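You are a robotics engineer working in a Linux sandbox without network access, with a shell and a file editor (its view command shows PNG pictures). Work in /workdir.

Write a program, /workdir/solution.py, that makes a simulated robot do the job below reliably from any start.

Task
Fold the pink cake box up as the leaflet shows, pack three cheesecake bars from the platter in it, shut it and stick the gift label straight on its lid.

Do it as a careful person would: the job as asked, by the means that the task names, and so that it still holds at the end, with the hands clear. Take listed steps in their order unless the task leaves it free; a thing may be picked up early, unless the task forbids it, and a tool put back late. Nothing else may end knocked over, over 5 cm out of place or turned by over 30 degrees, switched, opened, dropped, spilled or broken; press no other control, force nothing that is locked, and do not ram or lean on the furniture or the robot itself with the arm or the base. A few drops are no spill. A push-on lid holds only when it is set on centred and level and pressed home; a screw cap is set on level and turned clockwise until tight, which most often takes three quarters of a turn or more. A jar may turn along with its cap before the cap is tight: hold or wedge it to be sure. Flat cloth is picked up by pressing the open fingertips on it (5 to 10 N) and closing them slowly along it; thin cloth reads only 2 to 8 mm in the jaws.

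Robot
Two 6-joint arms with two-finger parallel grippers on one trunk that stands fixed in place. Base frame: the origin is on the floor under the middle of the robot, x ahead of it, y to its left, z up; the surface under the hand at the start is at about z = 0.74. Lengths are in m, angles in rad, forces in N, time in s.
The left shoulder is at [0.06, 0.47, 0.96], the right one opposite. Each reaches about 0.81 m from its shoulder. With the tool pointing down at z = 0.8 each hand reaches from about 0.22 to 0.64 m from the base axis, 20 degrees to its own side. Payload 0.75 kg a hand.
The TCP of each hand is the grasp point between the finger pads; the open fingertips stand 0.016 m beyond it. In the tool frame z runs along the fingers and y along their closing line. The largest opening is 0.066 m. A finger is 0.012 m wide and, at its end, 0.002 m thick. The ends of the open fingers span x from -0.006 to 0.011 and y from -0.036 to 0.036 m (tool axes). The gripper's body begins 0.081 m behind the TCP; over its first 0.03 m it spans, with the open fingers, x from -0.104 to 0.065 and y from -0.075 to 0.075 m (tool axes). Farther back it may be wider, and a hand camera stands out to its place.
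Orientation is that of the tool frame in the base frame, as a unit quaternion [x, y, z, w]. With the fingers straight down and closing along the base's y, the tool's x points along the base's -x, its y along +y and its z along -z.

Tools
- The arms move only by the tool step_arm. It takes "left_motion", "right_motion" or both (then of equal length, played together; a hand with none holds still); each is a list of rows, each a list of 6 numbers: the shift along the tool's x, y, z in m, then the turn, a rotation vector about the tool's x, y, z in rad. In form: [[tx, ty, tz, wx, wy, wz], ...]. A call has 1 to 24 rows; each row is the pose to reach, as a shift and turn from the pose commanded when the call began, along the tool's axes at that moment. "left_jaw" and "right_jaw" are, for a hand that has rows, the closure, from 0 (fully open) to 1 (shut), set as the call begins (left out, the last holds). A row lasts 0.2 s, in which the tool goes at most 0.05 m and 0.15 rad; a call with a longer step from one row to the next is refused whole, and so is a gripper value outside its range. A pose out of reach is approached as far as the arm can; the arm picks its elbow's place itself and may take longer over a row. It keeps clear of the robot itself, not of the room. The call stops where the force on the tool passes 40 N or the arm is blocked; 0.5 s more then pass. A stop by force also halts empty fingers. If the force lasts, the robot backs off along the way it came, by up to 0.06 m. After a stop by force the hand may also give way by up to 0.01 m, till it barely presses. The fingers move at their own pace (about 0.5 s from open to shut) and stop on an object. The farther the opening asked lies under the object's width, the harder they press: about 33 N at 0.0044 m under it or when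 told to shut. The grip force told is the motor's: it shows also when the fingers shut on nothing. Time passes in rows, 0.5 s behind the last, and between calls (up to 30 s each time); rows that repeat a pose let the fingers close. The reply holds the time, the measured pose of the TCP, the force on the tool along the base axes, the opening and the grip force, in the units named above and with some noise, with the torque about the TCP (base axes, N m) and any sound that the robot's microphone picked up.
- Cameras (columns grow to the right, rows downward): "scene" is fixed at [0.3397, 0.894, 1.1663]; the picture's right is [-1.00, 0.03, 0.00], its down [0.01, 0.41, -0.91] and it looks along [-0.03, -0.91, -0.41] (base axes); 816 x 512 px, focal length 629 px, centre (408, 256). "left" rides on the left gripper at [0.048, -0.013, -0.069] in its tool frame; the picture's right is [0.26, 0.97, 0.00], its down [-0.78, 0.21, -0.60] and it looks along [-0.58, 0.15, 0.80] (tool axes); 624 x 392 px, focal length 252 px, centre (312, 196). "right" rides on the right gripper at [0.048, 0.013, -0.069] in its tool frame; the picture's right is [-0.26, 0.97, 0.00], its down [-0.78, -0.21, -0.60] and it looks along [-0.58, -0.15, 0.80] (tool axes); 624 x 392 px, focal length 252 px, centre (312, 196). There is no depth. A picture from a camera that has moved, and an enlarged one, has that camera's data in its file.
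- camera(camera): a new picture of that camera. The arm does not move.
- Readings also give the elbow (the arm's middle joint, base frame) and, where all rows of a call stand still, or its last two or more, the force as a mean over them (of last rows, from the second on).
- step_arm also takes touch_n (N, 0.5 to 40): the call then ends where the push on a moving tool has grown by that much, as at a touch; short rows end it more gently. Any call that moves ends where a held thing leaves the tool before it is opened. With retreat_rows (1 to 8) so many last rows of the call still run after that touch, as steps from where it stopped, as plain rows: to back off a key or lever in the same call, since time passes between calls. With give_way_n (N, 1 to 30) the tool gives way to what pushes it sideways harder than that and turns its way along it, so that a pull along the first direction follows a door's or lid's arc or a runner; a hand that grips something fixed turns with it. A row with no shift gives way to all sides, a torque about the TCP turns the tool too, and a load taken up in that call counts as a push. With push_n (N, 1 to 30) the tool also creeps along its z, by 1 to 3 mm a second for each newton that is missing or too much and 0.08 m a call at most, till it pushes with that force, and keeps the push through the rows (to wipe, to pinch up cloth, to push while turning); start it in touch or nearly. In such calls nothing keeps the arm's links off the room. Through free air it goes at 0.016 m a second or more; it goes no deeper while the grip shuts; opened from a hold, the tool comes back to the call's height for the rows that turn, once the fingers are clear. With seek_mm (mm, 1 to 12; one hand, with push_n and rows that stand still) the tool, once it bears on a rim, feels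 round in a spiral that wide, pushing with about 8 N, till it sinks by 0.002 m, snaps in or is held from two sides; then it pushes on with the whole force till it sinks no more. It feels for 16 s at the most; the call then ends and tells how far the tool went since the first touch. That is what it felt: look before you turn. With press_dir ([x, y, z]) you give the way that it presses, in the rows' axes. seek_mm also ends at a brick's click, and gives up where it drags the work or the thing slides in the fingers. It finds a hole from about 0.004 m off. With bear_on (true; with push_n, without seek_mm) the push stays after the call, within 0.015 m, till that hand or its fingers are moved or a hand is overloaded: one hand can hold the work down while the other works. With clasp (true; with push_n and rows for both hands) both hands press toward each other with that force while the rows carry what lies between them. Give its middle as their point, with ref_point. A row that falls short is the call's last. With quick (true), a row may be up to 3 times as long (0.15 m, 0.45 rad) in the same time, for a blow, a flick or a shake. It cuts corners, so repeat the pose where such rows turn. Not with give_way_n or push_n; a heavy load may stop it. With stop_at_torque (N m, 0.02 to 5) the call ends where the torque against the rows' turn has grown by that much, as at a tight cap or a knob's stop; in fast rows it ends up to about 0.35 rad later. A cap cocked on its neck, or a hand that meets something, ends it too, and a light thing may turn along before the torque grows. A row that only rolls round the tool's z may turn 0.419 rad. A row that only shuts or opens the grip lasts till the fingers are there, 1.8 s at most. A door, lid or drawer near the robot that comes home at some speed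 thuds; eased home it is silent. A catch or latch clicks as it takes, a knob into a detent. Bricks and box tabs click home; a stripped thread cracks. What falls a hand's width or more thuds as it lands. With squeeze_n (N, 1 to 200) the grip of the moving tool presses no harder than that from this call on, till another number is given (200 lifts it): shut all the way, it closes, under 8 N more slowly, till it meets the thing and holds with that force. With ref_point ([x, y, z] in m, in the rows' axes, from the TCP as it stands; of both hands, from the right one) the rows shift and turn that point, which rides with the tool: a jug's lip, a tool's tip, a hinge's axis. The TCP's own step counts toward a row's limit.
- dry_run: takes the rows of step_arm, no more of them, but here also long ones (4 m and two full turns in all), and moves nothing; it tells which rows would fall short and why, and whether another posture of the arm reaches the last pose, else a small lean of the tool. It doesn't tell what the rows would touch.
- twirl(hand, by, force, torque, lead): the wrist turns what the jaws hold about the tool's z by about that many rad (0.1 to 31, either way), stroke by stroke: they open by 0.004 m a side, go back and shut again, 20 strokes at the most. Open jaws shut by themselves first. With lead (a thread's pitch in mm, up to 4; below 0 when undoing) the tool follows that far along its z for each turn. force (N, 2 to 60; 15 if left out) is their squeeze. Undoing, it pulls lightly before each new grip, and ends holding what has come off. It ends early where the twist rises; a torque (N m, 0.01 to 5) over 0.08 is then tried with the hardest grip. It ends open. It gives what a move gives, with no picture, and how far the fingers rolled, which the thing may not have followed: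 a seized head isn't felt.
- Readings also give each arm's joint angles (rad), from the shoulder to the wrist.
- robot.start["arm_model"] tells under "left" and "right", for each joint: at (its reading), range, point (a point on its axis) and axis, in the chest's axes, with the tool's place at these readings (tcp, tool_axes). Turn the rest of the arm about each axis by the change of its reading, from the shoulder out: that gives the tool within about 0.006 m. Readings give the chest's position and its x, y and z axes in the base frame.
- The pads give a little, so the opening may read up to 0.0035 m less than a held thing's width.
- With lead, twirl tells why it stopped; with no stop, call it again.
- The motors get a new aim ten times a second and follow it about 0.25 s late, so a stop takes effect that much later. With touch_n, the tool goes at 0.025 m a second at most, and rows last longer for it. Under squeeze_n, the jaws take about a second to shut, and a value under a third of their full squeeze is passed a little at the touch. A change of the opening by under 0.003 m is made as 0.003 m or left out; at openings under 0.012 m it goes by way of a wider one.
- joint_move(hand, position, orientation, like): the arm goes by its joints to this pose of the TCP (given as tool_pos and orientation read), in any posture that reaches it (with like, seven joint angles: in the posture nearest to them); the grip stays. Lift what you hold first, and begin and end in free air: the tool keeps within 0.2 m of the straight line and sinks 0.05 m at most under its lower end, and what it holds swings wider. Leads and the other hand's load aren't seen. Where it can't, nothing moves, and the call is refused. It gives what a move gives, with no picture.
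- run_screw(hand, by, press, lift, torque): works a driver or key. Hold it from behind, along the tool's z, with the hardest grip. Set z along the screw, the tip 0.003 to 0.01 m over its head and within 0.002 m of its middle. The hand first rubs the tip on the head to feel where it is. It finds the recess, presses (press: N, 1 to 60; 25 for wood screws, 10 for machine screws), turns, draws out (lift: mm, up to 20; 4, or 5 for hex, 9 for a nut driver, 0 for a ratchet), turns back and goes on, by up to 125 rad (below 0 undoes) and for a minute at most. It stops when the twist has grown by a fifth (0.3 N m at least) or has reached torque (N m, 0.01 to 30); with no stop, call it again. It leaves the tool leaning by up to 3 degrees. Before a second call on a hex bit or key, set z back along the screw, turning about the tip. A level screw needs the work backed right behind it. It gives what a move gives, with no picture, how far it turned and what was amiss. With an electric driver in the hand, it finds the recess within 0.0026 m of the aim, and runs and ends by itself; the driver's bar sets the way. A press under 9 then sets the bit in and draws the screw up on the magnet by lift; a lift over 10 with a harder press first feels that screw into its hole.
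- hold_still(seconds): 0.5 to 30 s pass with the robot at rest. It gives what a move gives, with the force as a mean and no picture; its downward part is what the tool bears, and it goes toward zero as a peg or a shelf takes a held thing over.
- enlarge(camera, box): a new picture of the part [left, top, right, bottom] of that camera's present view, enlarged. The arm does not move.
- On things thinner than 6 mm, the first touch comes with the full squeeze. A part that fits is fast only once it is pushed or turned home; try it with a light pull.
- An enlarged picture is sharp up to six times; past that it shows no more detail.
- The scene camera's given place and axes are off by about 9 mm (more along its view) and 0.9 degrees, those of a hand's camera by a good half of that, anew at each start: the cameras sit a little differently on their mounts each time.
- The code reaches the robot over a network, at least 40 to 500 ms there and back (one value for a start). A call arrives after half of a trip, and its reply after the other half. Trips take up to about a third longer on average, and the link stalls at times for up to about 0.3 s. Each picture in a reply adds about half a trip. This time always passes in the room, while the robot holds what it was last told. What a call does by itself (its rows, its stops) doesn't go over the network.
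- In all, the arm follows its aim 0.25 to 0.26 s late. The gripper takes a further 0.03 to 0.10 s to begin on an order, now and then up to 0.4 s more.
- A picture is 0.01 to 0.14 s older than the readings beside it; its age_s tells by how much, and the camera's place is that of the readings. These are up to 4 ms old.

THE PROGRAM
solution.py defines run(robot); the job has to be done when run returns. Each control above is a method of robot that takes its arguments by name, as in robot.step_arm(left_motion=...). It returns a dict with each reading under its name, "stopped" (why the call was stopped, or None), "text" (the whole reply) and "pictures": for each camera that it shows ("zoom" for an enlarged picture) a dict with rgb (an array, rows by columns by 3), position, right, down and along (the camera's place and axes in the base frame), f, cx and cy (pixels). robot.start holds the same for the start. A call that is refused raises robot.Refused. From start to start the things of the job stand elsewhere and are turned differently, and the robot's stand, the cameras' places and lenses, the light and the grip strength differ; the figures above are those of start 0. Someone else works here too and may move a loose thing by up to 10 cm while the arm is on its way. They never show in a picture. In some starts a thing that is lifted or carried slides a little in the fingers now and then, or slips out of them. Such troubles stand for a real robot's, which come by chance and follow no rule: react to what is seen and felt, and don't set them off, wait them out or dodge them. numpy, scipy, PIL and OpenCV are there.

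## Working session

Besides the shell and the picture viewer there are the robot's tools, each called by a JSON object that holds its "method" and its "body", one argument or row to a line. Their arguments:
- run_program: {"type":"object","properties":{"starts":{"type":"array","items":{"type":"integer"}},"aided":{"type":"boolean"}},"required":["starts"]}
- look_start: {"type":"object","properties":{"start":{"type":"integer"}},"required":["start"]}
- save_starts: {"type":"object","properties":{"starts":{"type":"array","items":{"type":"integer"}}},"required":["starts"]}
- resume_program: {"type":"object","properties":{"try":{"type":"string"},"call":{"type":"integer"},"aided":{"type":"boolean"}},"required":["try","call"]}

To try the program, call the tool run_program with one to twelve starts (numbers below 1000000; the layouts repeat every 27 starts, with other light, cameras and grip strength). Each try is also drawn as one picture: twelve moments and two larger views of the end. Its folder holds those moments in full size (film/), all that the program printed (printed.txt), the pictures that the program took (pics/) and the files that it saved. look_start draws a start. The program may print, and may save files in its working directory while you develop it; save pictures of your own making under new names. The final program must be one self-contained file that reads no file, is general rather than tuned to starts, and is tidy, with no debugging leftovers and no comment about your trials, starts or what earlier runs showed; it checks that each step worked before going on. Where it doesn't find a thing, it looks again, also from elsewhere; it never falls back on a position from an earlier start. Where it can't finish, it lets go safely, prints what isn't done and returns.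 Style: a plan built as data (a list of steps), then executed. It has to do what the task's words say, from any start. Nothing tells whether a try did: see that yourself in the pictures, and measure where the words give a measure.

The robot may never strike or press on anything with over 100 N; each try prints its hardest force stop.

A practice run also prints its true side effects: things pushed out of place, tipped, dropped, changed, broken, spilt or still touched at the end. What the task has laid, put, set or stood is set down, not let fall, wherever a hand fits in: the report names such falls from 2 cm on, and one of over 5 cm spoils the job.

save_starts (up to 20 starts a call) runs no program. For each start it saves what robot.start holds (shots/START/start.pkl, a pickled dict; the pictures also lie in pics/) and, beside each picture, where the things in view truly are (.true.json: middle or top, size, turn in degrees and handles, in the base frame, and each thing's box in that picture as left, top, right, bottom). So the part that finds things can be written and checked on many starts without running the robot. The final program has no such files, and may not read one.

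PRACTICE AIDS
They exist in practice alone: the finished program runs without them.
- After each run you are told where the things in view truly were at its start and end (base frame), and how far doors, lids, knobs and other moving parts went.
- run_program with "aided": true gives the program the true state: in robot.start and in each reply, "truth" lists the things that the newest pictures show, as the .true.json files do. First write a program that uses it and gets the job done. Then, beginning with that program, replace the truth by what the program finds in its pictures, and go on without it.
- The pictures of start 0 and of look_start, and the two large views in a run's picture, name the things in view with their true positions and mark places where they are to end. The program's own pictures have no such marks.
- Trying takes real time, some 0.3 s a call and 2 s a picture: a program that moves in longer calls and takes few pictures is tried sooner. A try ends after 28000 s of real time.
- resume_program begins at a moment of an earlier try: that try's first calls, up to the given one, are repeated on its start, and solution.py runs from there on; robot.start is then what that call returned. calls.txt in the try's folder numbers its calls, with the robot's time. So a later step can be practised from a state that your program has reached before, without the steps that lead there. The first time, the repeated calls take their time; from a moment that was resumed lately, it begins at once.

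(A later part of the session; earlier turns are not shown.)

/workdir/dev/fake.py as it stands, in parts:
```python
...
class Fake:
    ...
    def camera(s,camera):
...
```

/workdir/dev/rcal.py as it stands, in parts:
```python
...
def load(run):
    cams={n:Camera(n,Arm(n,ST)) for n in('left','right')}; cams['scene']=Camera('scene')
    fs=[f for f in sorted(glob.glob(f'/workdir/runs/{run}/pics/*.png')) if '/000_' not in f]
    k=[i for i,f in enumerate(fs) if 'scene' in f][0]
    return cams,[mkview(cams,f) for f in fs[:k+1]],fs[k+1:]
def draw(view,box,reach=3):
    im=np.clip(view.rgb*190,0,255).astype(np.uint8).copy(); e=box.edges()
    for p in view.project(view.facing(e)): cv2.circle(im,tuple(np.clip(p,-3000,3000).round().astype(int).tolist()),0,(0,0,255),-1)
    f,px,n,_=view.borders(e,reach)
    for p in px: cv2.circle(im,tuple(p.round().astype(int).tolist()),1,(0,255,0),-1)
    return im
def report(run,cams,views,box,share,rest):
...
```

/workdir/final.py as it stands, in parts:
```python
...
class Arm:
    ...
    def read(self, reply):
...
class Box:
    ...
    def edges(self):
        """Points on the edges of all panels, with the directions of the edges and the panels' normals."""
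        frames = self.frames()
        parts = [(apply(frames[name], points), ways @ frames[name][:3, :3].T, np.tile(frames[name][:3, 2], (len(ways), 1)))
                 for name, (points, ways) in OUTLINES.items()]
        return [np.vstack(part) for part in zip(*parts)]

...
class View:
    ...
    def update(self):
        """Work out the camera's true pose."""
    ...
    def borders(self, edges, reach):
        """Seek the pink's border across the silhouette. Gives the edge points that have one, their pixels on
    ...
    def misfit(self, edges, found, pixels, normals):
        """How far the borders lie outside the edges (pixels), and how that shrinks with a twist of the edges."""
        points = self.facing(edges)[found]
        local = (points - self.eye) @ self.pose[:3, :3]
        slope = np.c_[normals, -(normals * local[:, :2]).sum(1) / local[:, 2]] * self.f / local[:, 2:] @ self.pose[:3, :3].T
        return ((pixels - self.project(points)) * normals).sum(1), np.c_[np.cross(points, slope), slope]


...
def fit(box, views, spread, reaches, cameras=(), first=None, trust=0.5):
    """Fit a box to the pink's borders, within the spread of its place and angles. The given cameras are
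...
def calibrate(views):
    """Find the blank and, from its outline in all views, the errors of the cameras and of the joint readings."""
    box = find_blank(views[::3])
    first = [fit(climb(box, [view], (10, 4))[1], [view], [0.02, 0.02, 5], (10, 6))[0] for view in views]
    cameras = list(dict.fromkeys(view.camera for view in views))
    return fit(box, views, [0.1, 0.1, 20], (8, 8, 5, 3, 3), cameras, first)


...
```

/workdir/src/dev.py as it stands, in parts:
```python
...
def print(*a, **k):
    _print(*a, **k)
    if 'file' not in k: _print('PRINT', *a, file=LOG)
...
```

```bash
cd /workdir; cat src/d_sight.py; cat dev/rcal.py; grep 'shut:' runs/094_start92/log.txt | cut -c1-110 | head -24;  grep 'shut:' runs/094_start89/log.txt | cut -c1-110 | head -24
```

```text
def disc(size):
    return cv2.getStructuringElement(cv2.MORPH_ELLIPSE, (size, size))


def opened(mask, size):
    return cv2.morphologyEx(mask.astype(np.uint8), cv2.MORPH_OPEN, disc(size))


def sample(image, pixels):
    """Interpolated values of an image at pixels in an array of rows and columns; nought outside it."""
    return cv2.remap(image.astype(np.float32, copy=False), pixels.astype(np.float32), None, cv2.INTER_LINEAR)


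class Camera:
    """A camera with the error of its mount (m, degrees) and the colour that the table has in it."""

    def __init__(self, name, arm=None):
        self.name, self.arm = name, arm
        self.mount, self.white = np.zeros(6), None

    def spread(self):
        """How far the mount and the joint readings may be off."""
        return np.r_[np.array([5, 5, 8]) * MM, [0.7] * 3, [1.8] * 6 * bool(self.arm)]

    def errors(self):
        return np.r_[self.mount, np.degrees(self.arm.offset) if self.arm else []]

    def correct(self, step):
        self.mount = self.mount + step[:6]
        if self.arm:
            self.arm.offset = self.arm.offset + np.radians(step[6:])


class View:
    """One picture, with its pixels sorted by colour."""

    def __init__(self, camera, picture, q=None):
        self.camera, self.q = camera, q
        self.told = pose(picture['position'], Rotation.from_matrix(
            np.array([picture['right'], picture['down'], picture['along']]).T).as_matrix())
        self.f, self.centre = picture['f'], np.array([picture['cx'], picture['cy']]) - 0.5
        self.update()
        rgb = cv2.GaussianBlur(picture['rgb'].astype(np.float32), (0, 0), 0.7) + 2
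        self.shape = rgb.shape[:2]
        if camera.white is None:
            grey = rgb[(np.abs(np.log(rgb / rgb[..., 1:2])).max(2) < 0.14) & (rgb[..., 1] > 90)]
            camera.white = np.median(grey[grey[:, 1] >= np.median(grey[:, 1])], axis=0)
        self.rgb = rgb / camera.white
        r, g, b = self.rgb.transpose(2, 0, 1)
        redness, blueness = np.log(r / g), np.log(b / g)
        self.blush, self.light, self.whiteness = r - g, r, np.minimum(g, b)
        self.dark = cv2.dilate(opened((r < 0.4) & (redness < 0.36), 5), disc(5))
        self.pink = opened((redness > 0.17) & (redness < 0.85) & (blueness > -0.02) & (r > 0.2), 3) & (1 - self.dark)
        self.red = opened(redness > 0.85, 2)
        self.clear = (1 - self.dark) & (1 - self.pink)
        around = cv2.morphologyEx(np.clip(redness, 0, 0.6), cv2.MORPH_CLOSE, disc(9))
        amid_pink = cv2.morphologyEx(self.pink, cv2.MORPH_CLOSE, disc(7)) & (1 - self.dark)
        self.cuts = cv2.GaussianBlur(amid_pink * np.clip((around - redness) / (around + 0.05) - 0.1, 0, 0.4), (0, 0), 1)
        self.evidence = cv2.resize(self.pink.astype(np.float32) - self.clear, None, fx=0.25, fy=0.25, interpolation=cv2.INTER_AREA)

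    def update(self):
        """Work out the camera's true pose."""
        camera = self.camera
        self.pose = self.told @ pose(camera.mount[:3], turn(np.radians(camera.mount[3:])))
        if camera.arm:
            chain = camera.arm.chain
            self.pose = chain.fk(self.q + camera.arm.offset) @ inv(chain.fk(self.q)) @ self.pose
        self.eye = self.pose[:3, 3]

    def twists(self):
        """How the camera moves with each of its errors."""
        lines = [np.r_[0, 0, 0, axis] for axis in self.pose[:3, :3].T] + [twist(self.eye, axis) for axis in self.pose[:3, :3].T]
        if self.camera.arm:
            T, J = self.camera.arm.chain.forward(self.q + self.camera.arm.offset)
            lines += [np.radians(np.r_[j[3:], j[:3] + np.cross(T[:3, 3], j[3:])]) for j in J.T]
        return np.array(lines)

    def project(self, points):
        local = (points - self.eye) @ self.pose[:3, :3]
        return self.centre + self.f * local[..., :2] / np.maximum(local[..., 2:], 0.01)

    def ground(self, pixels, height):
        """Where pixels lie if they are at this height."""
        rays = np.c_[(np.asarray(pixels) - self.centre) / self.f, np.ones(len(pixels))] @ self.pose[:3, :3].T
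        return self.eye + rays * (height - self.eye[2]) / np.minimum(rays[:, 2:], -1e-3)

    def facing(self, edges):
        """The edge points, taken to the side of the card that the camera sees."""
        points, _, normals = edges
        return points + normals * CARD / 2 * MM * np.sign(((self.eye - points) * normals).sum(1, keepdims=True))

    def silhouette(self, points, scale=1):
        mask = np.zeros((self.shape[0] // scale, self.shape[1] // scale), np.uint8)
        pixels = np.clip((self.project(points) + 0.5) / scale - 0.5, -2000, 2000)
        for panel in np.split(np.round(pixels * 8).astype(np.int32), np.flatnonzero(np.diff(OWNER)) + 1):
            cv2.fillPoly(mask, [panel], 1, shift=3)
        return mask

    def overlap(self, points):
        """The pink that a box's silhouette covers, less the background that it covers."""
        return float((self.silhouette(points, 4) * self.evidence).sum())

    def support(self, box):
        """How well a box covers the pink, and how well its edges lie on the pale cuts that show amid the pink."""
        points, drawn = box.edges()[0], np.zeros(self.shape, np.uint8)
        seen = points[CUT][~box.hidden(points[CUT], self.eye)]
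        columns, rows = np.clip(np.round(self.project(seen)), 0, np.array(self.shape[::-1]) - 1).astype(int).T
        drawn[rows, columns] = 1
        return self.overlap(points) + 2 * float(np.vdot(self.cuts, cv2.dilate(drawn, disc(5))))

    def borders(self, edges, reach):
        """Seek the pink's border across the silhouette. Gives the edge points that have one, their pixels on
        it and its outward normals, and how many points were sought."""
        points = self.facing(edges)
        mask, pixels = self.silhouette(points), self.project(points)
        normals = (self.project(points + edges[1] * MM) - pixels)[:, ::-1] * (1, -1)
        normals /= norm(normals, axis=1, keepdims=True) + 1e-9
        across = lambda image, t: sample(image, pixels[:, None] + normals[:, None] * np.array(t)[:, None])
        covered = across(mask, [-3, -2, 2, 3])
        normals *= np.sign(covered @ (1, 1, -1, -1))[:, None]
        in_sight = across(1 - self.dark, [-4, 0, 4]).min(1) > 0.9
        sought = in_sight & (np.abs(covered @ (1, 1, -1, -1)) > 1.5)
        t = np.arange(-reach, reach + 0.1, 0.5)
        fall = across(self.blush, t - 1) - across(self.blush, t + 1)
        fits = (across(self.pink, t - 3) > 0.5) & (across(self.clear, t + 3) > 0.5) & (fall > 0.04)
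        worth = fall * fits * np.exp(-(t / reach) ** 2)
        best = worth.argmax(1)[:, None]
        weight = np.maximum(fall - 0.6 * np.take_along_axis(fall, best, 1), 0) * (np.abs(t - t[best]) <= 2)
        shift = (weight @ t) / (weight.sum(1) + 1e-9)
        found = np.flatnonzero(sought & (worth.max(1) > 0))
        return found, (pixels + normals * shift[:, None])[found], normals[found], int(sought.sum())

    def misfit(self, edges, found, pixels, normals):
        """How far the borders lie outside the edges (pixels), and how that shrinks with a twist of the edges."""
        points = self.facing(edges)[found]
        local = (points - self.eye) @ self.pose[:3, :3]
        slope = np.c_[normals, -(normals * local[:, :2]).sum(1) / local[:, 2]] * self.f / local[:, 2:] @ self.pose[:3, :3].T
        return ((pixels - self.project(points)) * normals).sum(1), np.c_[np.cross(points, slope), slope]


def climb(box, views, steps):
    """Shift and turn a box for as long as it covers more pink; gives the score too."""
    local = apply(inv(box.frame), box.edges()[0])
    score = lambda trial: sum(view.overlap(apply(trial.frame, local)) for view in views)
    best = score(box)
    for step in steps:
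        moves = np.vstack([np.eye(3), -np.eye(3)]) * (step * MM, step * MM, step / 2.5)
        for _ in range(12):
            before = best
            for move in moves:
                trial = box.changed(move)
                value = score(trial)
                if value > best:
                    box, best = trial, value
            if best == before:
                break
    return best, box


def fit(box, views, spread, reaches, cameras=(), first=None, trust=0.5):
    """Fit a box to the pink's borders, within the spread of its place and angles. The given cameras are
    corrected along with it; `first` has a box for each view to seek the first borders from.
    Gives the box, the spread that is left and the share of its silhouette that lies on a border."""
    size = len(spread)
    starts = dict(zip(cameras, np.cumsum([size] + [len(camera.spread()) for camera in cameras])))
    spread, moved = np.concatenate([spread] + [camera.spread() for camera in cameras]), np.zeros(size)
    for reach in reaches:
        borders = [view.borders(guess.edges(), reach) for view, guess in zip(views, first or [box] * len(views))]
        for scale in (30, 10, 4, 2) if first else (reach / 2, reach / 4):
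            H = np.diag(spread ** -2.0)
            pull = -H @ np.concatenate([moved] + [camera.errors() for camera in cameras])
            edges, twists, hits = box.edges(), box.twists(), 0
            for view, (found, pixels, normals, _) in zip(views, borders):
                miss, slopes = view.misfit(edges, found, pixels, normals)
                J = np.zeros((len(found), len(spread)))
                J[:, :size] = (slopes @ twists.T * np.c_[np.ones((len(found), 3)), CARRIES[OWNER[found]]])[:, :size]
                if view.camera in starts:
                    J[:, starts[view.camera]:][:, :len(view.camera.spread())] = -slopes @ view.twists().T
                weight = trust / (1 + (miss / scale) ** 2)
                H, pull, hits = H + J.T * weight @ J, pull + J.T @ (weight * miss), hits + (np.abs(miss) < 2).sum()
            step = np.linalg.solve(H, pull)
            box, moved = box.changed(step[:size]), moved + step[:size]
            for camera, start in starts.items():
                camera.correct(step[start:start + len(camera.spread())])
            for view in views if cameras else ():
                view.update()
        first = None
    return box, np.sqrt(np.diag(inv(H)))[:size], hits / max(1, sum(border[3] for border in borders))


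def measure(guess, views, watched, shifts):
    """The box near a guess, with the watched creases at whatever angles the views support best.
    Gives that support, the box, and the share of its silhouette that lies on a border."""
    support = lambda box: sum(view.support(box) for view in views)
    spread = lambda free: [0.03, 0.03, 10] + [free if name in watched else 3 for name in CREASES]
    box = max((climb(guess.changed(shift), views, (20, 8, 4)) for shift in shifts), key=lambda result: result[0])[1]
    box = fit(box, views, spread(12), (12, 8, 5), trust=0.08)[0]
    for name in watched:
        trials = [box] + [box.folded({name: angle}) for angle in range(-20, 97, 4)]
        box = max(trials, key=lambda trial: support(trial) - 0.15 * abs(trial.angles[name] - guess.angles[name]))
    box, _, share = fit(box, views, spread(5), (5, 3), trust=0.08)
    return support(box), box, share


def find_blank(views):
    """The flat blank, wherever it lies and however it is turned."""
    xy = np.mgrid[0.1:0.62:0.01, -0.35:0.45:0.01].transpose(1, 2, 0)
    spots = np.dstack([xy, np.full(xy.shape[:2], TABLE)])
    votes = sum(sample(view.pink, view.project(spots)) - sample(view.clear, view.project(spots)) for view in views)
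    if (votes > 0).sum() < 100:
        raise Trouble('the blank is not in sight')
    x, y = np.median(xy[votes > 0], axis=0)
    seeds = [Box(x + 0.05 * sind(yaw), y - 0.05 * cosd(yaw), yaw) for yaw in range(-180, 180, 30)]
    return max((climb(seed, views, (24, 10)) for seed in seeds), key=lambda result: result[0])[1]


def calibrate(views):
    """Find the blank and, from its outline in all views, the errors of the cameras and of the joint readings."""
    box = find_blank(views[::3])
    first = [fit(climb(box, [view], (10, 4))[1], [view], [0.02, 0.02, 5], (10, 6))[0] for view in views]
    cameras = list(dict.fromkeys(view.camera for view in views))
    return fit(box, views, [0.1, 0.1, 20], (8, 8, 5, 3, 3), cameras, first)
"""recalibrate from a run's saved survey pictures"""
import sys,pickle,time,glob,json,re,os,numpy as np,cv2
exec(''.join(open(f).read() for f in sorted(glob.glob('/workdir/src/[a-g]_*.py'))))
np.set_printoptions(precision=2,suppress=True,linewidth=200)
def pic(f):
    p=json.load(open(f[:-4]+'.json')); p['rgb']=cv2.imread(f)[...,::-1]; return p
def campose(p): return pose(p['position'],Rotation.from_matrix(np.array([p['right'],p['down'],p['along']]).T).as_matrix())
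ST=pickle.load(open('/workdir/shots/28/start.pkl','rb'))
def mkview(cams,f,flip=False):
    n=f[:-4].split('_')[-1]; p=pic(f); c=cams[n]; q=None
    if c.arm:
        T=campose(p)@inv(inv(Arm(n,ST).raw)@campose(ST['pictures'][n])); q=c.arm.chain.posture(T,flip)[0]
    v=View(c,p,q); v.file=f; return v
def load(run):
    cams={n:Camera(n,Arm(n,ST)) for n in('left','right')}; cams['scene']=Camera('scene')
    fs=[f for f in sorted(glob.glob(f'/workdir/runs/{run}/pics/*.png')) if '/000_' not in f]
    k=[i for i,f in enumerate(fs) if 'scene' in f][0]
    return cams,[mkview(cams,f) for f in fs[:k+1]],fs[k+1:]
def draw(view,box,reach=3):
    im=np.clip(view.rgb*190,0,255).astype(np.uint8).copy(); e=box.edges()
    for p in view.project(view.facing(e)): cv2.circle(im,tuple(np.clip(p,-3000,3000).round().astype(int).tolist()),0,(0,0,255),-1)
    f,px,n,_=view.borders(e,reach)
    for p in px: cv2.circle(im,tuple(p.round().astype(int).tolist()),1,(0,255,0),-1)
    return im
def report(run,cams,views,box,share,rest):
    lk=pickle.load(open(sorted(glob.glob(f'/workdir/runs/{run}/look*.pkl'))[0],'rb')); t=lk[5]
    print(run,'box err',(box.place-[*t['centre'][:2],t['yaw']])*[1000,1000,1],round(share,2))
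    for n,c in cams.items():
        sc=np.r_[[1000]*3,[1]*(len(c.errors())-3)]; print('  ',n,c.errors()*sc)
        if n!='scene': print('    run',lk[6][n][0]*sc)
    e=box.edges()
    for n in ('left','right'): print('   rms',n,np.array([np.median(np.abs(v.misfit(e,*v.borders(e,5)[:3])[0])) for v in views if v.camera.name==n]),[len(v.borders(e,5)[0]) for v in views if v.camera.name==n])
    tb=eval([l for l in open(f'/workdir/runs/{run}/log.txt') if l.startswith('BARS')][0].strip().split('] [')[1].join(['[','']))
    for b in find_bars(mkview(cams,rest[0]))[:1]: print('   bar',min(((b[:2,3]-c[:2])*1000 for c,_ in tb),key=norm))
if __name__=='__main__':
  for run in sys.argv[1:]:
    cams,views,rest=load(run); box,sd,share=calibrate(views[::-1]); report(run,cams,views,box,share,rest)
    pickle.dump((box.place,{n:c.errors() for n,c in cams.items()}),open(f'/tmp/{run}.cal','wb'))
    cv2.imwrite('/tmp/cal.png',np.vstack([np.hstack(r) for r in np.array([draw(v,box,5) for v in views if v.camera.name=='left']+[np.zeros((392,624,3),np.uint8)]*2).reshape(3,3,392,624,3)])[...,::-1])
  1069 step hold:1066<shut:1527 L[-88.6 -32.8  68.7] F[-2 -1  1] w0.0
  1070 step hold:1067<shut:1527 L[-88.  -32.4  67.5] F[-2 -4 20] w0.0
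  1071 step shut:1528<carry_out:1665 R[ 39.   53.  234.2] F[ 3 -3 -2] w51.9
  1072 step shut:1529<carry_out:1665 R[ 37.8  55.8 214.9] F[0 0 1] w51.9
  1073 step shut:1529<carry_out:1665 R[ 36.8  55.4 208.9] F[ 1 -2  1] w51.9
  1074 step shut:1529<carry_out:1665 R[ 36.7  54.3 207.9] F[ 2 -2 -1] w51.9
  1075 step shut:1531<carry_out:1665 R[ 32.7  50.5 159. ] F[ 0 -2  5] w52.1
  1076 step shut:1533<carry_out:1665 R[ 30.4  29.5 150.2] F[-2  2  3] w42.2
  1077 step shut:1533<carry_out:1665 R[ 30.3  20.2 145.8] F[0 0 0] w33.9 stopped in row 3 (right hand): the he
  1078 join shut:1533<carry_out:1665
  1079 join shut:1533<carry_out:1665
  1080 step shut:1533<carry_out:1665 L[-88.8 -33.4  65.9] F[-5 -3 18] w0.0
  1081 step shut:1533<carry_out:1665 R[ 31.4  19.5 145.1] F[-1  1  4] w33.7
  1082 step shut:1533<carry_out:1665 R[ 31.4  15.8 140.1] F[-1  3  6] w29.5
  1083 step shut:1535<carry_out:1665 R[ 31.2  12.3 137.4] F[-1  5  8] w29.7
  1084 step shut:1535<carry_out:1665 R[ 30.9  11.5 133.7] F[-1  6 12] w29.9
  1085 step shut:1535<carry_out:1665 R[ 32.3  10.  125.2] F[ 3  9 14] w31.9
  1086 step shut:1535<carry_out:1665 R[36.8  1.  99.7] F[0 7 7] w31.5
  1087 step shut:1535<carry_out:1665 R[ 36.6  10.2 100.4] F[ 0 10  9] w32.8
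  1088 step shut:1538<carry_out:1665 R[34.7  6.4 98.3] F[-3  1 -5] w45.3
  1089 step shut:1538<carry_out:1665 R[ 37.5   4.3 100.3] F[1 1 3] w51.7
  1090 step shut:1538<carry_out:1665 R[ 38.8   1.6 104.2] F[2 2 1] w61.2
  1091 step shut:1539<carry_out:1665 R[35.2 -0.7 90.4] F[ 4 10 20] w62.5
  1092 step shut:1540<carry_out:1665 R[34.8 -0.9 90.3] F[ 1 13 25] w62.5
  998 step hold:1066<shut:1527 L[-87.1 -33.   70.5] F[0 0 1] w0.0
  999 step hold:1067<shut:1527 L[-86.7 -32.8  69.6] F[-2 -1 24] w0.0
  1000 step hold:1069<shut:1527 L[-86.6 -32.9  69.7] F[-3 -1 16] w0.0
  1001 step shut:1528<carry_out:1665 R[ 36.2  52.5 234.3] F[ 3 -4 -1] w51.9
  1002 step shut:1529<carry_out:1665 R[ 35.1  54.  211.9] F[-2  1 -1] w51.9
  1003 step shut:1531<carry_out:1665 R[ 35.8  48.3 157.7] F[ 1 -1  5] w52.2
  1004 step shut:1533<carry_out:1665 R[ 34.4  25.7 147.5] F[-2  3  4] w42.3
  1005 step shut:1533<carry_out:1665 R[ 34.5  17.4 143.9] F[-1  4  4] w34.5
  1006 step shut:1533<carry_out:1665 R[ 35.   15.2 141.7] F[2 1 3] w30.7 stopped in row 2 (right hand): the he
  1007 join shut:1533<carry_out:1665
  1008 join shut:1533<carry_out:1665
  1009 step shut:1533<carry_out:1665 L[-88.6 -33.5  67.7] F[-3  0 17] w0.0
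  1010 step shut:1533<carry_out:1665 R[ 36.   11.  134.3] F[-2  4  3] w29.9
  1011 step shut:1535<carry_out:1665 R[ 35.8   9.  132.7] F[0 4 7] w29.6
  1012 step shut:1535<carry_out:1665 R[ 35.3  -1.6 123.7] F[1 2 5] w29.9
  1013 step shut:1535<carry_out:1665 R[ 34.6 -17.3 102.4] F[-1  1  4] w29.6
  1014 step shut:1535<carry_out:1665 R[ 34.3 -23.5  86.9] F[ 1 -1  5] w29.6
  1015 step shut:1535<carry_out:1665 R[ 34.  -26.4  74.1] F[ 2 -2  4] w29.6
  1016 step shut:1538<carry_out:1665 R[ 35.9 -31.3  76.6] F[0 1 2] w32.5
  1017 step shut:1538<carry_out:1665 R[ 38.  -38.3  73.5] F[1 1 3] w50.2
  1018 step shut:1538<carry_out:1665 R[ 38.7 -42.8  77.2] F[1 1 3] w60.6
  1019 step shut:1539<carry_out:1665 R[ 38.9 -43.8  64.5] F[ 4 -3  5] w60.0
  1020 step shut:1540<carry_out:1665 R[ 38.8 -43.5  64.3] F[ 1 -2 10] w60.0
  1021 step let_go:1080<shut:1541 R[ 38.6 -43.5  64.5] F[ 2 -1  3] w60.0
```

```bash
cd /workdir; for d in runs/094_*; do echo -n "${d#runs/} "; grep '^== call.*next 23' $d/log.txt | grep -o ' \(T\|LW\|RW\|lid\)=[-0-9]*' | tr '\n' ' '; grep -B2 '^== call.*next 23' $d/log.txt | grep LOOK | sed 's/||.*//; s/.*err//'; grep 'shut:1535' $d/log.txt | grep -o 'R\[.*F\[[^]]*\]' | sed 's/R\[ *[-0-9.]* */[/' | tr '\n' ' ' | sed 's/  */ /g'; echo; done; grep 'squeeze_wing' runs/094_start92/log.txt | grep -v 'came\|park' | cut -c1-110 | sed -n 6,24p
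```

```text
094_start27  T=60  LW=83  RW=81  [-1.7  2.9  0.2] LW+5 LT+9 LI-8 
[8.3 133. ] F[-1 2 5] [0.3 124.7] F[0 3 5] [-13.9 106.3] F[1 0 5] [-21.3 89.4] F[ 2 -1 4] [-24.3 77.7] F[ 1 -1 3] 
094_start28 
094_start30  T=61  LW=84  RW=84  [4.4 0.4 0.6]  
[4.7 129.9] F[0 1 5] [-6.7 117. ] F[1 1 4] [-14.8 105.7] F[1 1 4] [-22.4 89.1] F[ 1 -3 5] [-25.1 78.7] F[-1 1 3] 
094_start56 
094_start61  T=59  LW=82  RW=87  [ 0.3 -3.9 -0.4] LW+5 LT-39 LI-37 
[5.5 131.4] F[-2 3 6] [-7.3 118.1] F[0 1 6] [-16.1 105.1] F[0 0 3] [-23.7 87.9] F[ 1 -2 5] [-26.2 76. ] F[ 0 -1 3] 
094_start64  T=58  LW=82  RW=86  [ 4.4 -2.6 -1.4] LW+6 LT+8 LI-7 
[10.4 132.3] F[-1 3 7] [7.3 126.9] F[ 0 4 10] [-12.8 103.5] F[-1 1 2] [-19.7 88.4] F[ 1 -2 6] [-22.9 75.6] F[ 3 -1 5] 
094_start87  T=58  LW=81  RW=86  [ 3.5 -0.5 -0.2] LT+9 LI-8 
[10.3 135.7] F[0 3 8] [-2.1 124.2] F[2 1 6] [-15.5 105.7] F[ 0 -1 3] [-22.7 88.5] F[ 2 -2 5] [-25.7 76.5] F[ 1 -2 3] 
094_start89  T=58  LW=81  RW=87  [ 0.5 -1.1  0.5] LW+5 LT+10 LI-10 RW+4 
[9. 132.7] F[0 4 7] [-1.6 123.7] F[1 2 5] [-17.3 102.4] F[-1 1 4] [-23.5 86.9] F[ 1 -1 5] [-26.4 74.1] F[ 2 -2 4] 
094_start90  T=58  LW=84  RW=85  [-2.1 -3.3 -0.8] LT-41 LI-35 
[7.4 132. ] F[-1 2 5] [-3.6 121.8] F[1 1 6] [-12.7 108.9] F[1 0 5] [-20.2 92. ] F[ 2 -2 7] [-23.8 80.3] F[ 1 -2 5] 
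094_start92  T=60  LW=79  RW=79  [-0.6 -5.4 -1. ] LW+5 
[12.3 137.4] F[-1 5 8] [11.5 133.7] F[-1 6 12] [10. 125.2] F[ 3 9 14] [1. 99.7] F[0 7 7] [10.2 100.4] F[ 0 10 9] 
094_start93 
094_start94  T=59  LW=85  RW=80  [0.6 3.4 0.4] LT+7 LI-7 
[8. 133.2] F[-2 3 8] [0.4 125.9] F[0 1 5] [-15.4 105.7] F[-1 1 3] [-23.9 86.5] F[ 1 -1 4] [-26.2 75. ] F[ 1 -1 4] 
  984 step pinch:1132<squeeze_wing:1500 R[ 34.5 -54.7  41.3] F[ 0 -1  7] w1.8
  985 step squeeze_wing:1501<fold_wing:1472 R[ 34.4 -55.   41. ] F[-1  1 29] w1.8
  986 step squeeze_wing:1502<fold_wing:1472 L[-262.4  -26.8  232.7] F[0 0 0] w66.0
  987 join squeeze_wing:1502<fold_wing:1472
  988 join squeeze_wing:1502<fold_wing:1472
  989 join squeeze_wing:1502<fold_wing:1472
  990 join squeeze_wing:1502<fold_wing:1472
  991 join squeeze_wing:1502<fold_wing:1472
  992 step squeeze_wing:1502<fold_wing:1472 L[-190.4   53.1  123.9] F[ 0 -1  0] w37.0
  993 step squeeze_wing:1503<fold_wing:1472 L[-148.9   52.5  123.5] F[-1 -2  1] w37.0
  994 step squeeze_wing:1503<fold_wing:1472 L[-148.5   53.8  124.2] F[ 0 -1  1] w37.0
  995 step squeeze_wing:1503<fold_wing:1472 L[-147.9   53.6  125.4] F[1 1 0] w37.0
  996 step squeeze_wing:1504<fold_wing:1472 L[-84.   50.1 127.1] F[-2 -3  0] w37.0
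  997 step squeeze_wing:1505<fold_wing:1472 L[-67.4  48.  126.9] F[-4 -3  2] w37.2
  998 step squeeze_wing:1506<fold_wing:1472 L[-52.5  45.9 126.9] F[-4 -2  1] w37.2
  999 step squeeze_wing:1507<fold_wing:1472 L[-50.8  50.2 126.7] F[-1 -2  1] w14.7
  1000 step squeeze_wing:1508<fold_wing:1472 L[-53.4  48.5 125.1] F[ 0  2 -1] w29.7
  1001 step squeeze_wing:1509<fold_wing:1472 L[-59.6  45.3 126. ] F[ 1  1 -2] w41.8
  1002 step squeeze_wing:1510<fold_wing:1472 L[-152.6   41.9  127.2] F[ 1  1 -1] w41.8
```

```bash
cd /workdir; time python3 dev/rcal.py 094_start28 094_start93 2>&1 | cut -c1-200
```

```text
094_start28 box err [ 1.22 -3.34 -1.21] 0.88
   left [-6.66 -5.47  8.08 -0.11 -0.04  0.39  1.78 -1.5   1.55 -0.77 -6.14 -1.5 ]
    run [-6.51 -5.53  7.83 -0.15 -0.15  0.5   1.77 -1.46  1.53 -0.76 -6.15 -1.42]
   right [ 3.68  3.42 -0.37 -0.53 -0.33  0.44 -1.88 -0.19  0.38  2.77  1.73  4.03]
    run [ 4.02  3.45 -0.21 -0.53 -0.44  0.57 -1.88 -0.23  0.43  2.79  1.71  3.91]
   scene [-8.57 -2.53 -8.52  0.26  0.27  0.55]
   rms left [0.58 0.69 0.58 0.35 1.39 2.7  0.35] [109, 38, 124, 112, 96, 102, 100]
   rms right [0.2  0.1  0.32 0.22 0.23 0.26 0.23] [78, 39, 78, 114, 86, 144, 108]
   bar [ 12.  -17.5]
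094_start93 box err [-3.09 -4.84 -0.22] 0.98
   left [-4.27 -1.41 -3.9   0.47 -0.07 -0.31  0.23 -0.2   0.3   1.44 -0.86  1.85]
    run [-4.44 -1.38 -3.83  0.47  0.01 -0.4   0.23 -0.22  0.32  1.44 -0.87  1.74]
   right [ 0.41 -3.11 -9.06  0.1  -0.37 -0.49  0.65  0.41 -0.05 -3.14  1.61 -1.11]
    run [ 0.27 -3.22 -9.16  0.1  -0.27 -0.62  0.65  0.44 -0.09 -3.15  1.63 -0.97]
   scene [-12.84  -1.37   1.65  -0.24   0.14  -0.  ]
   rms left [0.26 0.26 0.29 0.16 0.28 0.48 0.18] [110, 85, 117, 171, 126, 127, 166]
   rms right [0.21 0.21 0.17 0.21 0.26 0.25 0.16] [101, 89, 144, 185, 135, 141, 165]
   bar [ 2.04 -5.25]
real	0m16.022s
user	0m14.833s
sys	0m0.534s
```

```bash
cd /workdir; cat > /tmp/c2.py <<'E'
import sys; sys.argv=['x']; exec(open('/workdir/dev/rcal.py').read().split("if __name__")[0])
run='094_start28'
def med(v,box):
    e=box.edges(); return np.median(np.abs(v.misfit(e,*v.borders(e,5)[:3])[0]))
cams,views,rest=load(run); box,sd,share=calibrate(views[::-1]); report(run,cams,views,box,share,rest)
cameras=list(cams.values())
vs=list(views)
for i in range(2):
    w=max(vs,key=lambda v:med(v,box)); print('drop',w.file[-14:],med(w,box)); vs.remove(w)
    box,_,share=fit(box,vs,[0.1,0.1,20],(8,5,3,3),cameras); w.update(); report(run,cams,views,box,share,rest)
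cv2.imwrite('/tmp/cal.png',np.vstack([np.hstack(r) for r in np.array([draw(v,box,5) for v in views if v.camera.name=='left']+[np.zeros((392,624,3),np.uint8)]*2).reshape(3,3,392,624,3)])[...,::-1])
E
python3 /tmp/c2.py | grep -v '  run\|right\|scene' | cut -c1-200; grep LIFT runs/094_start28/log.txt | tr '\n' ' '; grep -h 'left' runs/094_start28/pics/*left.json | head -0; for f in runs/094_start28/pics/0[0-2]*left.json; do python3 -c "import json,sys; print(json.load(open('$f')).get('age_s'), end=' ')"; done
```

```text
094_start28 box err [ 1.22 -3.34 -1.21] 0.88
   left [-6.66 -5.47  8.08 -0.11 -0.04  0.39  1.78 -1.5   1.55 -0.77 -6.14 -1.5 ]
   rms left [0.58 0.69 0.58 0.35 1.39 2.7  0.35] [109, 38, 124, 112, 96, 102, 100]
   bar [ 12.  -17.5]
drop s/022_left.png 2.6951674298556196
094_start28 box err [ 7.66 -6.71 -1.98] 0.96
   left [-1.85 -0.82  7.91  0.24 -0.44  0.05  1.81  0.44 -0.45 -0.97 -5.67 -1.83]
   rms left [0.3  0.59 0.35 0.31 0.3  3.95 0.45] [109, 39, 124, 114, 96, 58, 100]
   bar [ 17. -17.]
drop s/008_left.png 0.5850799875214234
094_start28 box err [ 7.56 -7.02 -1.93] 0.96
   left [-2.24 -0.39  7.57  0.3  -0.39  0.08  1.87  0.53 -0.54 -0.97 -5.64 -1.71]
   rms left [0.34 0.88 0.35 0.32 0.29 4.02 0.5 ] [109, 39, 122, 114, 96, 57, 100]
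   bar [ 17.5  -17.01]
LIFT left 0.0 LIFT right 1.0 LIFT left 0.0 LIFT right 1.0 LIFT left 0.0 LIFT right 1.1 LIFT left 0.0 LIFT right 1.1 LIFT left 0.0 LIFT right -0.8 LIFT right 1.5 LIFT left 0.0 LIFT right 1.0 LIFT left 0.0 LIFT right 0.8 LIFT left 0.0 LIFT right -0.4 LIFT left 0.0 LIFT right 1.0 LIFT right 1.3 LIFT left 0.0 LIFT right 0.9 LIFT left 0.0 LIFT right 1.1 LIFT right 1.0 LIFT right 1.1 LIFT left 0.0 LIFT right 1.1 LIFT right 1.1 0.029 0.044 0.028 0.023 0.032 0.039 0.039 0.032 
```

View /tmp/cal.png

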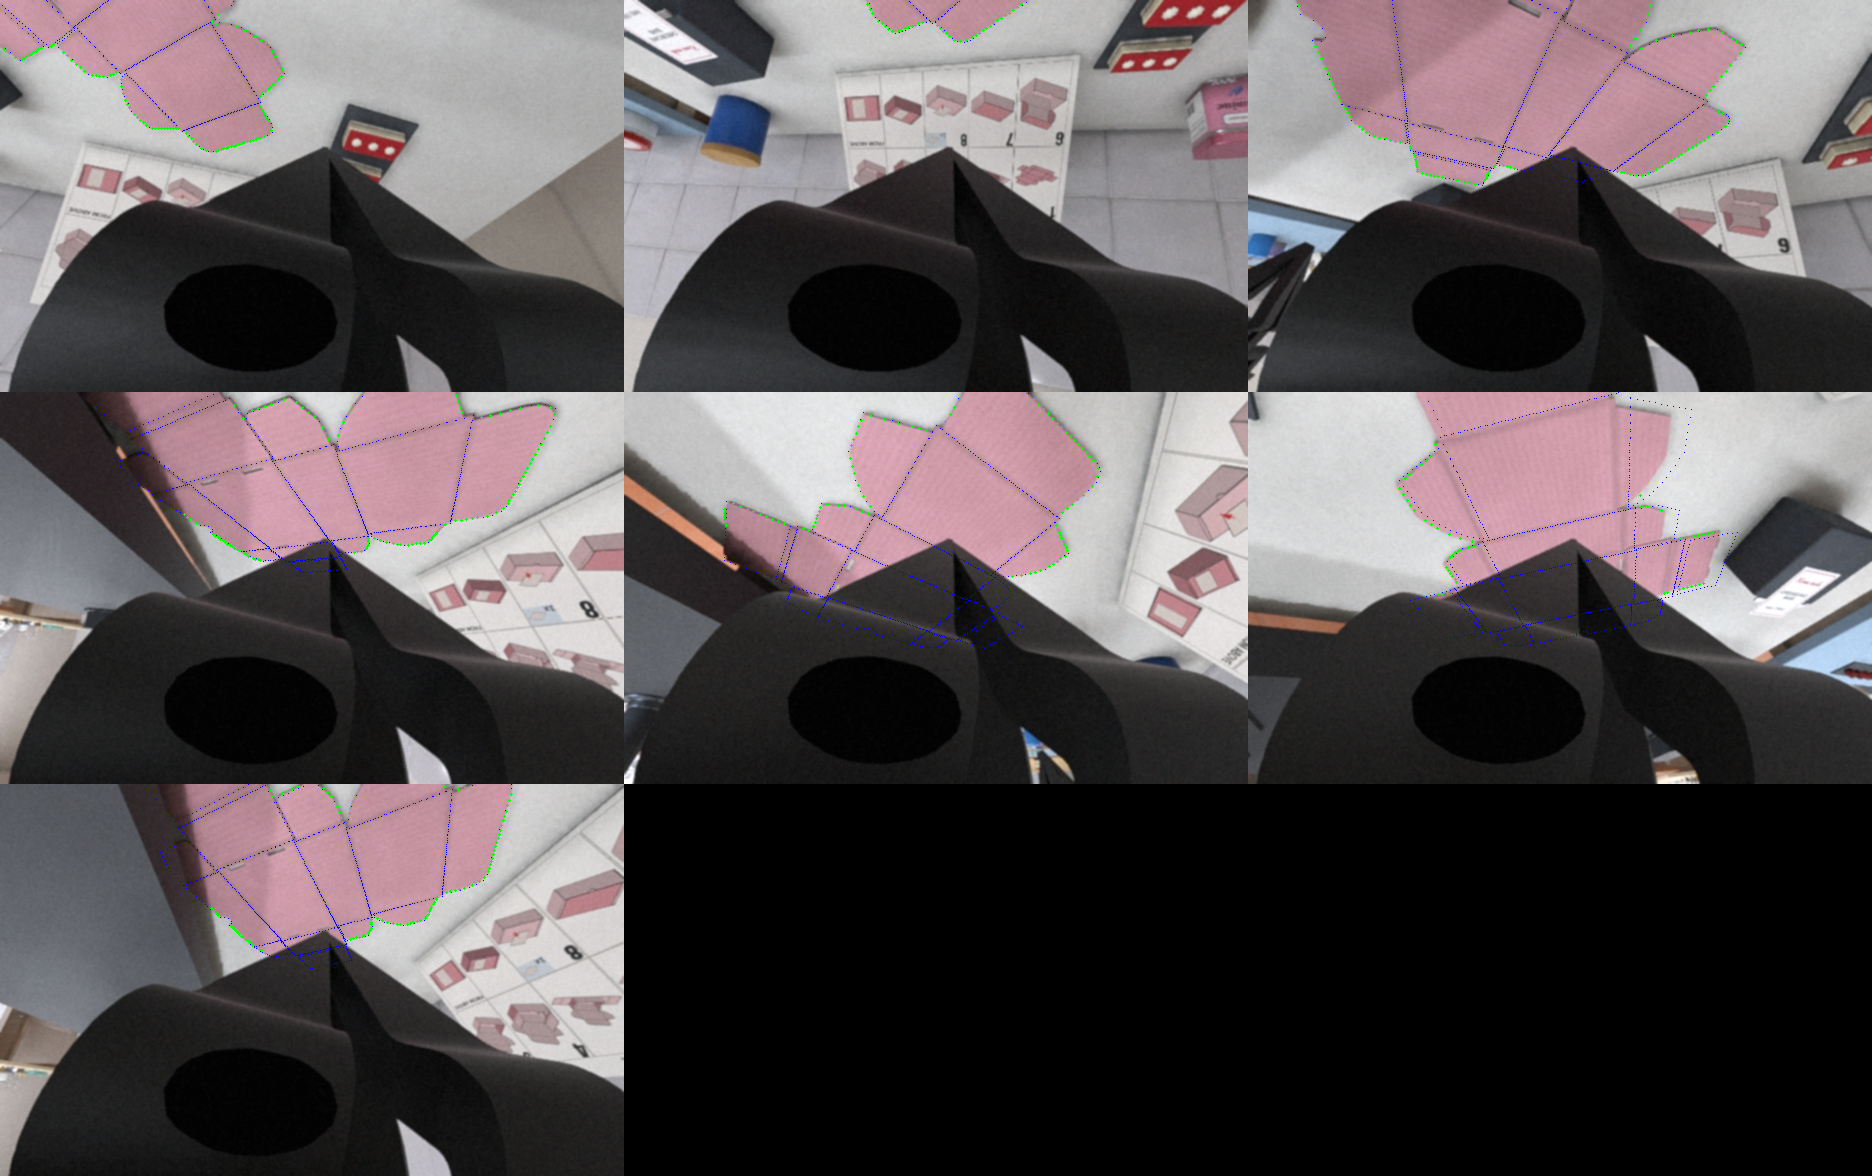

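```bash
cd /workdir; cat > /tmp/c3.py <<'E'
import sys; runs=sys.argv[1:]; exec(open('/workdir/dev/rcal.py').read().split("if __name__")[0])
def med(v,box):
    e=box.edges(); return np.median(np.abs(v.misfit(e,*v.borders(e,5)[:3])[0]))
for run in runs:
  cams,views,rest=load(run)
  vs=[v for i,v in enumerate(views) if i not in (10,11)]
  box,sd,share=calibrate(vs[::-1])
  for v in views[10:12]:
    v.update(); q0=v.q.copy(); arm=v.camera.arm; o=arm.offset.copy(); res=[]
    for j in range(6):
        best=None
        for d in np.arange(-6,6.1,0.25):
            arm.offset=o+np.radians(d)*np.eye(6)[j]; v.update(); e=box.edges(); f,px,n,s=v.borders(e,5)
            sc=(np.exp(-v.misfit(e,f,px,n)[0]**2)).sum()/max(s,1)
            if d==0: z=sc
            if best is None or sc>best[0]: best=(sc,d)
        res.append('%.2f@%+.2f'%best)
    arm.offset=o; print(run,v.camera.name,'zero %.2f'%z,res, np.degrees(o).round(1))
if len(runs)==1:
  for v in views:
    if v.camera.name=='left': print(np.degrees(v.q).round())
E
python3 /tmp/c3.py 094_start28 & (python3 /tmp/c3.py 094_start93 094_start27 094_start30 &  python3 /tmp/c3.py 094_start56 094_start61 094_start64 & python3 /tmp/c3.py 091_start28 094_start92; wait); wait
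```

```text
094_start28 left zero 0.04 ['0.11@-0.25', '0.13@-0.75', '0.56@-1.75', '0.12@-0.25', '0.22@-1.00', '0.13@-0.75'] [ 1.8  0.4 -0.5 -1.  -5.7 -1.8]
094_start28 right zero 0.72 ['0.72@+0.00', '0.72@+0.00', '0.72@+0.00', '0.72@+0.00', '0.72@+0.00', '0.78@-0.25'] [-2.7 -0.3  0.4  2.8  1.7  4. ]
[ 42. -19. 119.  -8.  72.  44.]
[ 60.  -2. 105. -35.  57.  56.]
[ 63.   2. 124. -29.  38.  43.]
[  19.   -1.  131.   53.   49. -107.]
[  25.   27.   77.   15.   80. -102.]
[  32.   51.   33.   13.  102. -135.]
[ 29. -15. 125.  27.  58. -74.]
091_start28 left zero 0.31 ['0.31@+0.00', '0.39@+0.25', '0.53@+0.50', '0.31@+0.00', '0.42@+0.50', '0.31@+0.00'] [ 1.9  0.5 -0.5 -1.  -5.6 -1.8]
091_start28 right zero 0.62 ['0.62@+0.00', '0.62@+0.00', '0.62@+0.00', '0.62@+0.00', '0.62@+0.00', '0.68@-0.25'] [-2.7 -0.3  0.5  2.8  1.7  4. ]
094_start92 left zero 0.82 ['0.82@+0.00', '0.82@+0.00', '0.82@+0.00', '0.82@+0.00', '0.82@+0.00', '0.82@+0.00'] [-0.   0.  -0.1  3.4 -2.2  2. ]
094_start92 right zero 0.58 ['0.58@+0.00', '0.58@+0.25', '0.67@+0.25', '0.58@+0.00', '0.58@+0.00', '0.59@-0.25'] [-0.8  0.6 -1.  -0.6  4.3  4.4]
094_start93 left zero 0.70 ['0.70@+0.00', '0.70@+0.00', '0.70@+0.00', '0.70@+0.00', '0.70@+0.00', '0.77@+0.25'] [ 0.2 -0.3  0.4  1.5 -0.9  1.8]
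094_start93 right zero 0.78 ['0.78@+0.00', '0.78@+0.00', '0.78@+0.00', '0.78@+0.00', '0.78@+0.00', '0.84@+0.25'] [ 0.6  0.3  0.  -3.1  1.6 -1.1]
094_start27 left zero 0.69 ['0.69@+0.00', '0.69@+0.00', '0.72@+0.25', '0.69@+0.00', '0.69@+0.00', '0.76@-0.25'] [-1.2  0.5 -0.5  0.8  3.3 -2.6]
094_start27 right zero 0.85 ['0.85@+0.00', '0.85@+0.00', '0.85@+0.00', '0.85@+0.00', '0.85@+0.00', '0.85@+0.00'] [ 0.7  0.7 -1.   0.5 -0.3 -2.5]
094_start30 left zero 0.56 ['0.56@+0.00', '0.56@+0.00', '0.56@+0.00', '0.65@-0.25', '0.56@+0.00', '0.64@+0.25'] [-0.1  0.4 -0.5  0.4 -0.7  0.8]
094_start30 right zero 0.74 ['0.74@+0.00', '0.74@+0.00', '0.74@+0.00', '0.74@+0.00', '0.74@+0.00', '0.74@+0.00'] [ 0.8  0.6 -0.4 -2.  -1.4 -0.9]
094_start56 left zero 0.74 ['0.74@+0.00', '0.74@+0.00', '0.74@+0.00', '0.74@+0.00', '0.74@+0.00', '0.74@+0.00'] [-0.3  0.   0.1  0.8 -1.2  0.1]
094_start56 right zero 0.72 ['0.72@+0.00', '0.72@+0.00', '0.72@+0.00', '0.72@+0.00', '0.72@+0.00', '0.77@+0.25'] [ 1.1 -0.1  0.1 -2.2 -1.6 -1. ]
094_start61 left zero 0.64 ['0.64@+0.00', '0.64@+0.00', '0.64@+0.00', '0.64@+0.00', '0.64@+0.00', '0.64@+0.00'] [ 0.1  0.3 -0.4  1.9 -1.  -1.7]
094_start61 right zero 0.62 ['0.62@+0.00', '0.62@+0.00', '0.62@+0.00', '0.62@+0.00', '0.62@+0.00', '0.66@+0.25'] [ 0.2  0.6 -0.5 -2.1  1.6  0.5]
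094_start64 left zero 0.78 ['0.78@+0.00', '0.78@+0.00', '0.78@+0.00', '0.78@+0.00', '0.78@+0.00', '0.78@+0.00'] [-0.1  0.4 -0.3  1.1 -1.7  4. ]
094_start64 right zero 0.63 ['0.63@+0.00', '0.63@+0.00', '0.63@+0.00', '0.63@+0.00', '0.63@+0.00', '0.66@+0.25'] [ 1.1 -0.2  0.1 -3.7 -1.1 -1.1]
```

```bash
cd /workdir; sed -n 1,30p runs/094_start28/calls.txt | cut -c1-150; sed -n 1,26p runs/094_start28/log.txt | cut -c1-220
```

```text
1 1.0 s joint_move
2 1.9 s joint_move
3 4.2 s step_arm
4 4.4 s camera
5 4.9 s camera
6 7.0 s step_arm
7 7.2 s camera
8 7.6 s camera
9 9.4 s step_arm
10 9.7 s camera
11 10.1 s camera
12 12.7 s step_arm
13 13.0 s camera
14 13.4 s camera
15 15.6 s step_arm
16 15.8 s camera
17 16.2 s camera
18 18.5 s step_arm
19 18.7 s camera
20 19.1 s camera
21 22.6 s step_arm
22 22.9 s camera
23 23.3 s camera
24 23.7 s camera
25 31.6 s step_arm
26 31.8 s camera
27 36.5 s step_arm
28 36.7 s camera
29 40.5 s step_arm
30 42.9 s step_arm
  1 join survey:985<carry_out:1665
  2 join survey:985<carry_out:1665
  3 step survey:988<carry_out:1665
  4 came survey:989<carry_out:1665 left
  5 came survey:989<carry_out:1665 right
  6 step survey:988<carry_out:1665
  7 came survey:989<carry_out:1665 left
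  8 came survey:989<carry_out:1665 right
  9 step survey:988<carry_out:1665
  10 came survey:989<carry_out:1665 left
  11 came survey:989<carry_out:1665 right
  12 step survey:988<carry_out:1665
  13 came survey:989<carry_out:1665 left
  14 came survey:989<carry_out:1665 right
  15 step survey:988<carry_out:1665
  16 came survey:989<carry_out:1665 left
  17 came survey:989<carry_out:1665 right
  18 step survey:988<carry_out:1665
  19 came survey:989<carry_out:1665 left
  20 came survey:989<carry_out:1665 right
  21 step survey:988<carry_out:1665
  22 came survey:989<carry_out:1665 left
  23 came survey:989<carry_out:1665 right
  24 came survey:990<carry_out:1665 scene
LEAFLET 0.629 0
  25 step seek_bars:1008<survey:1000
```

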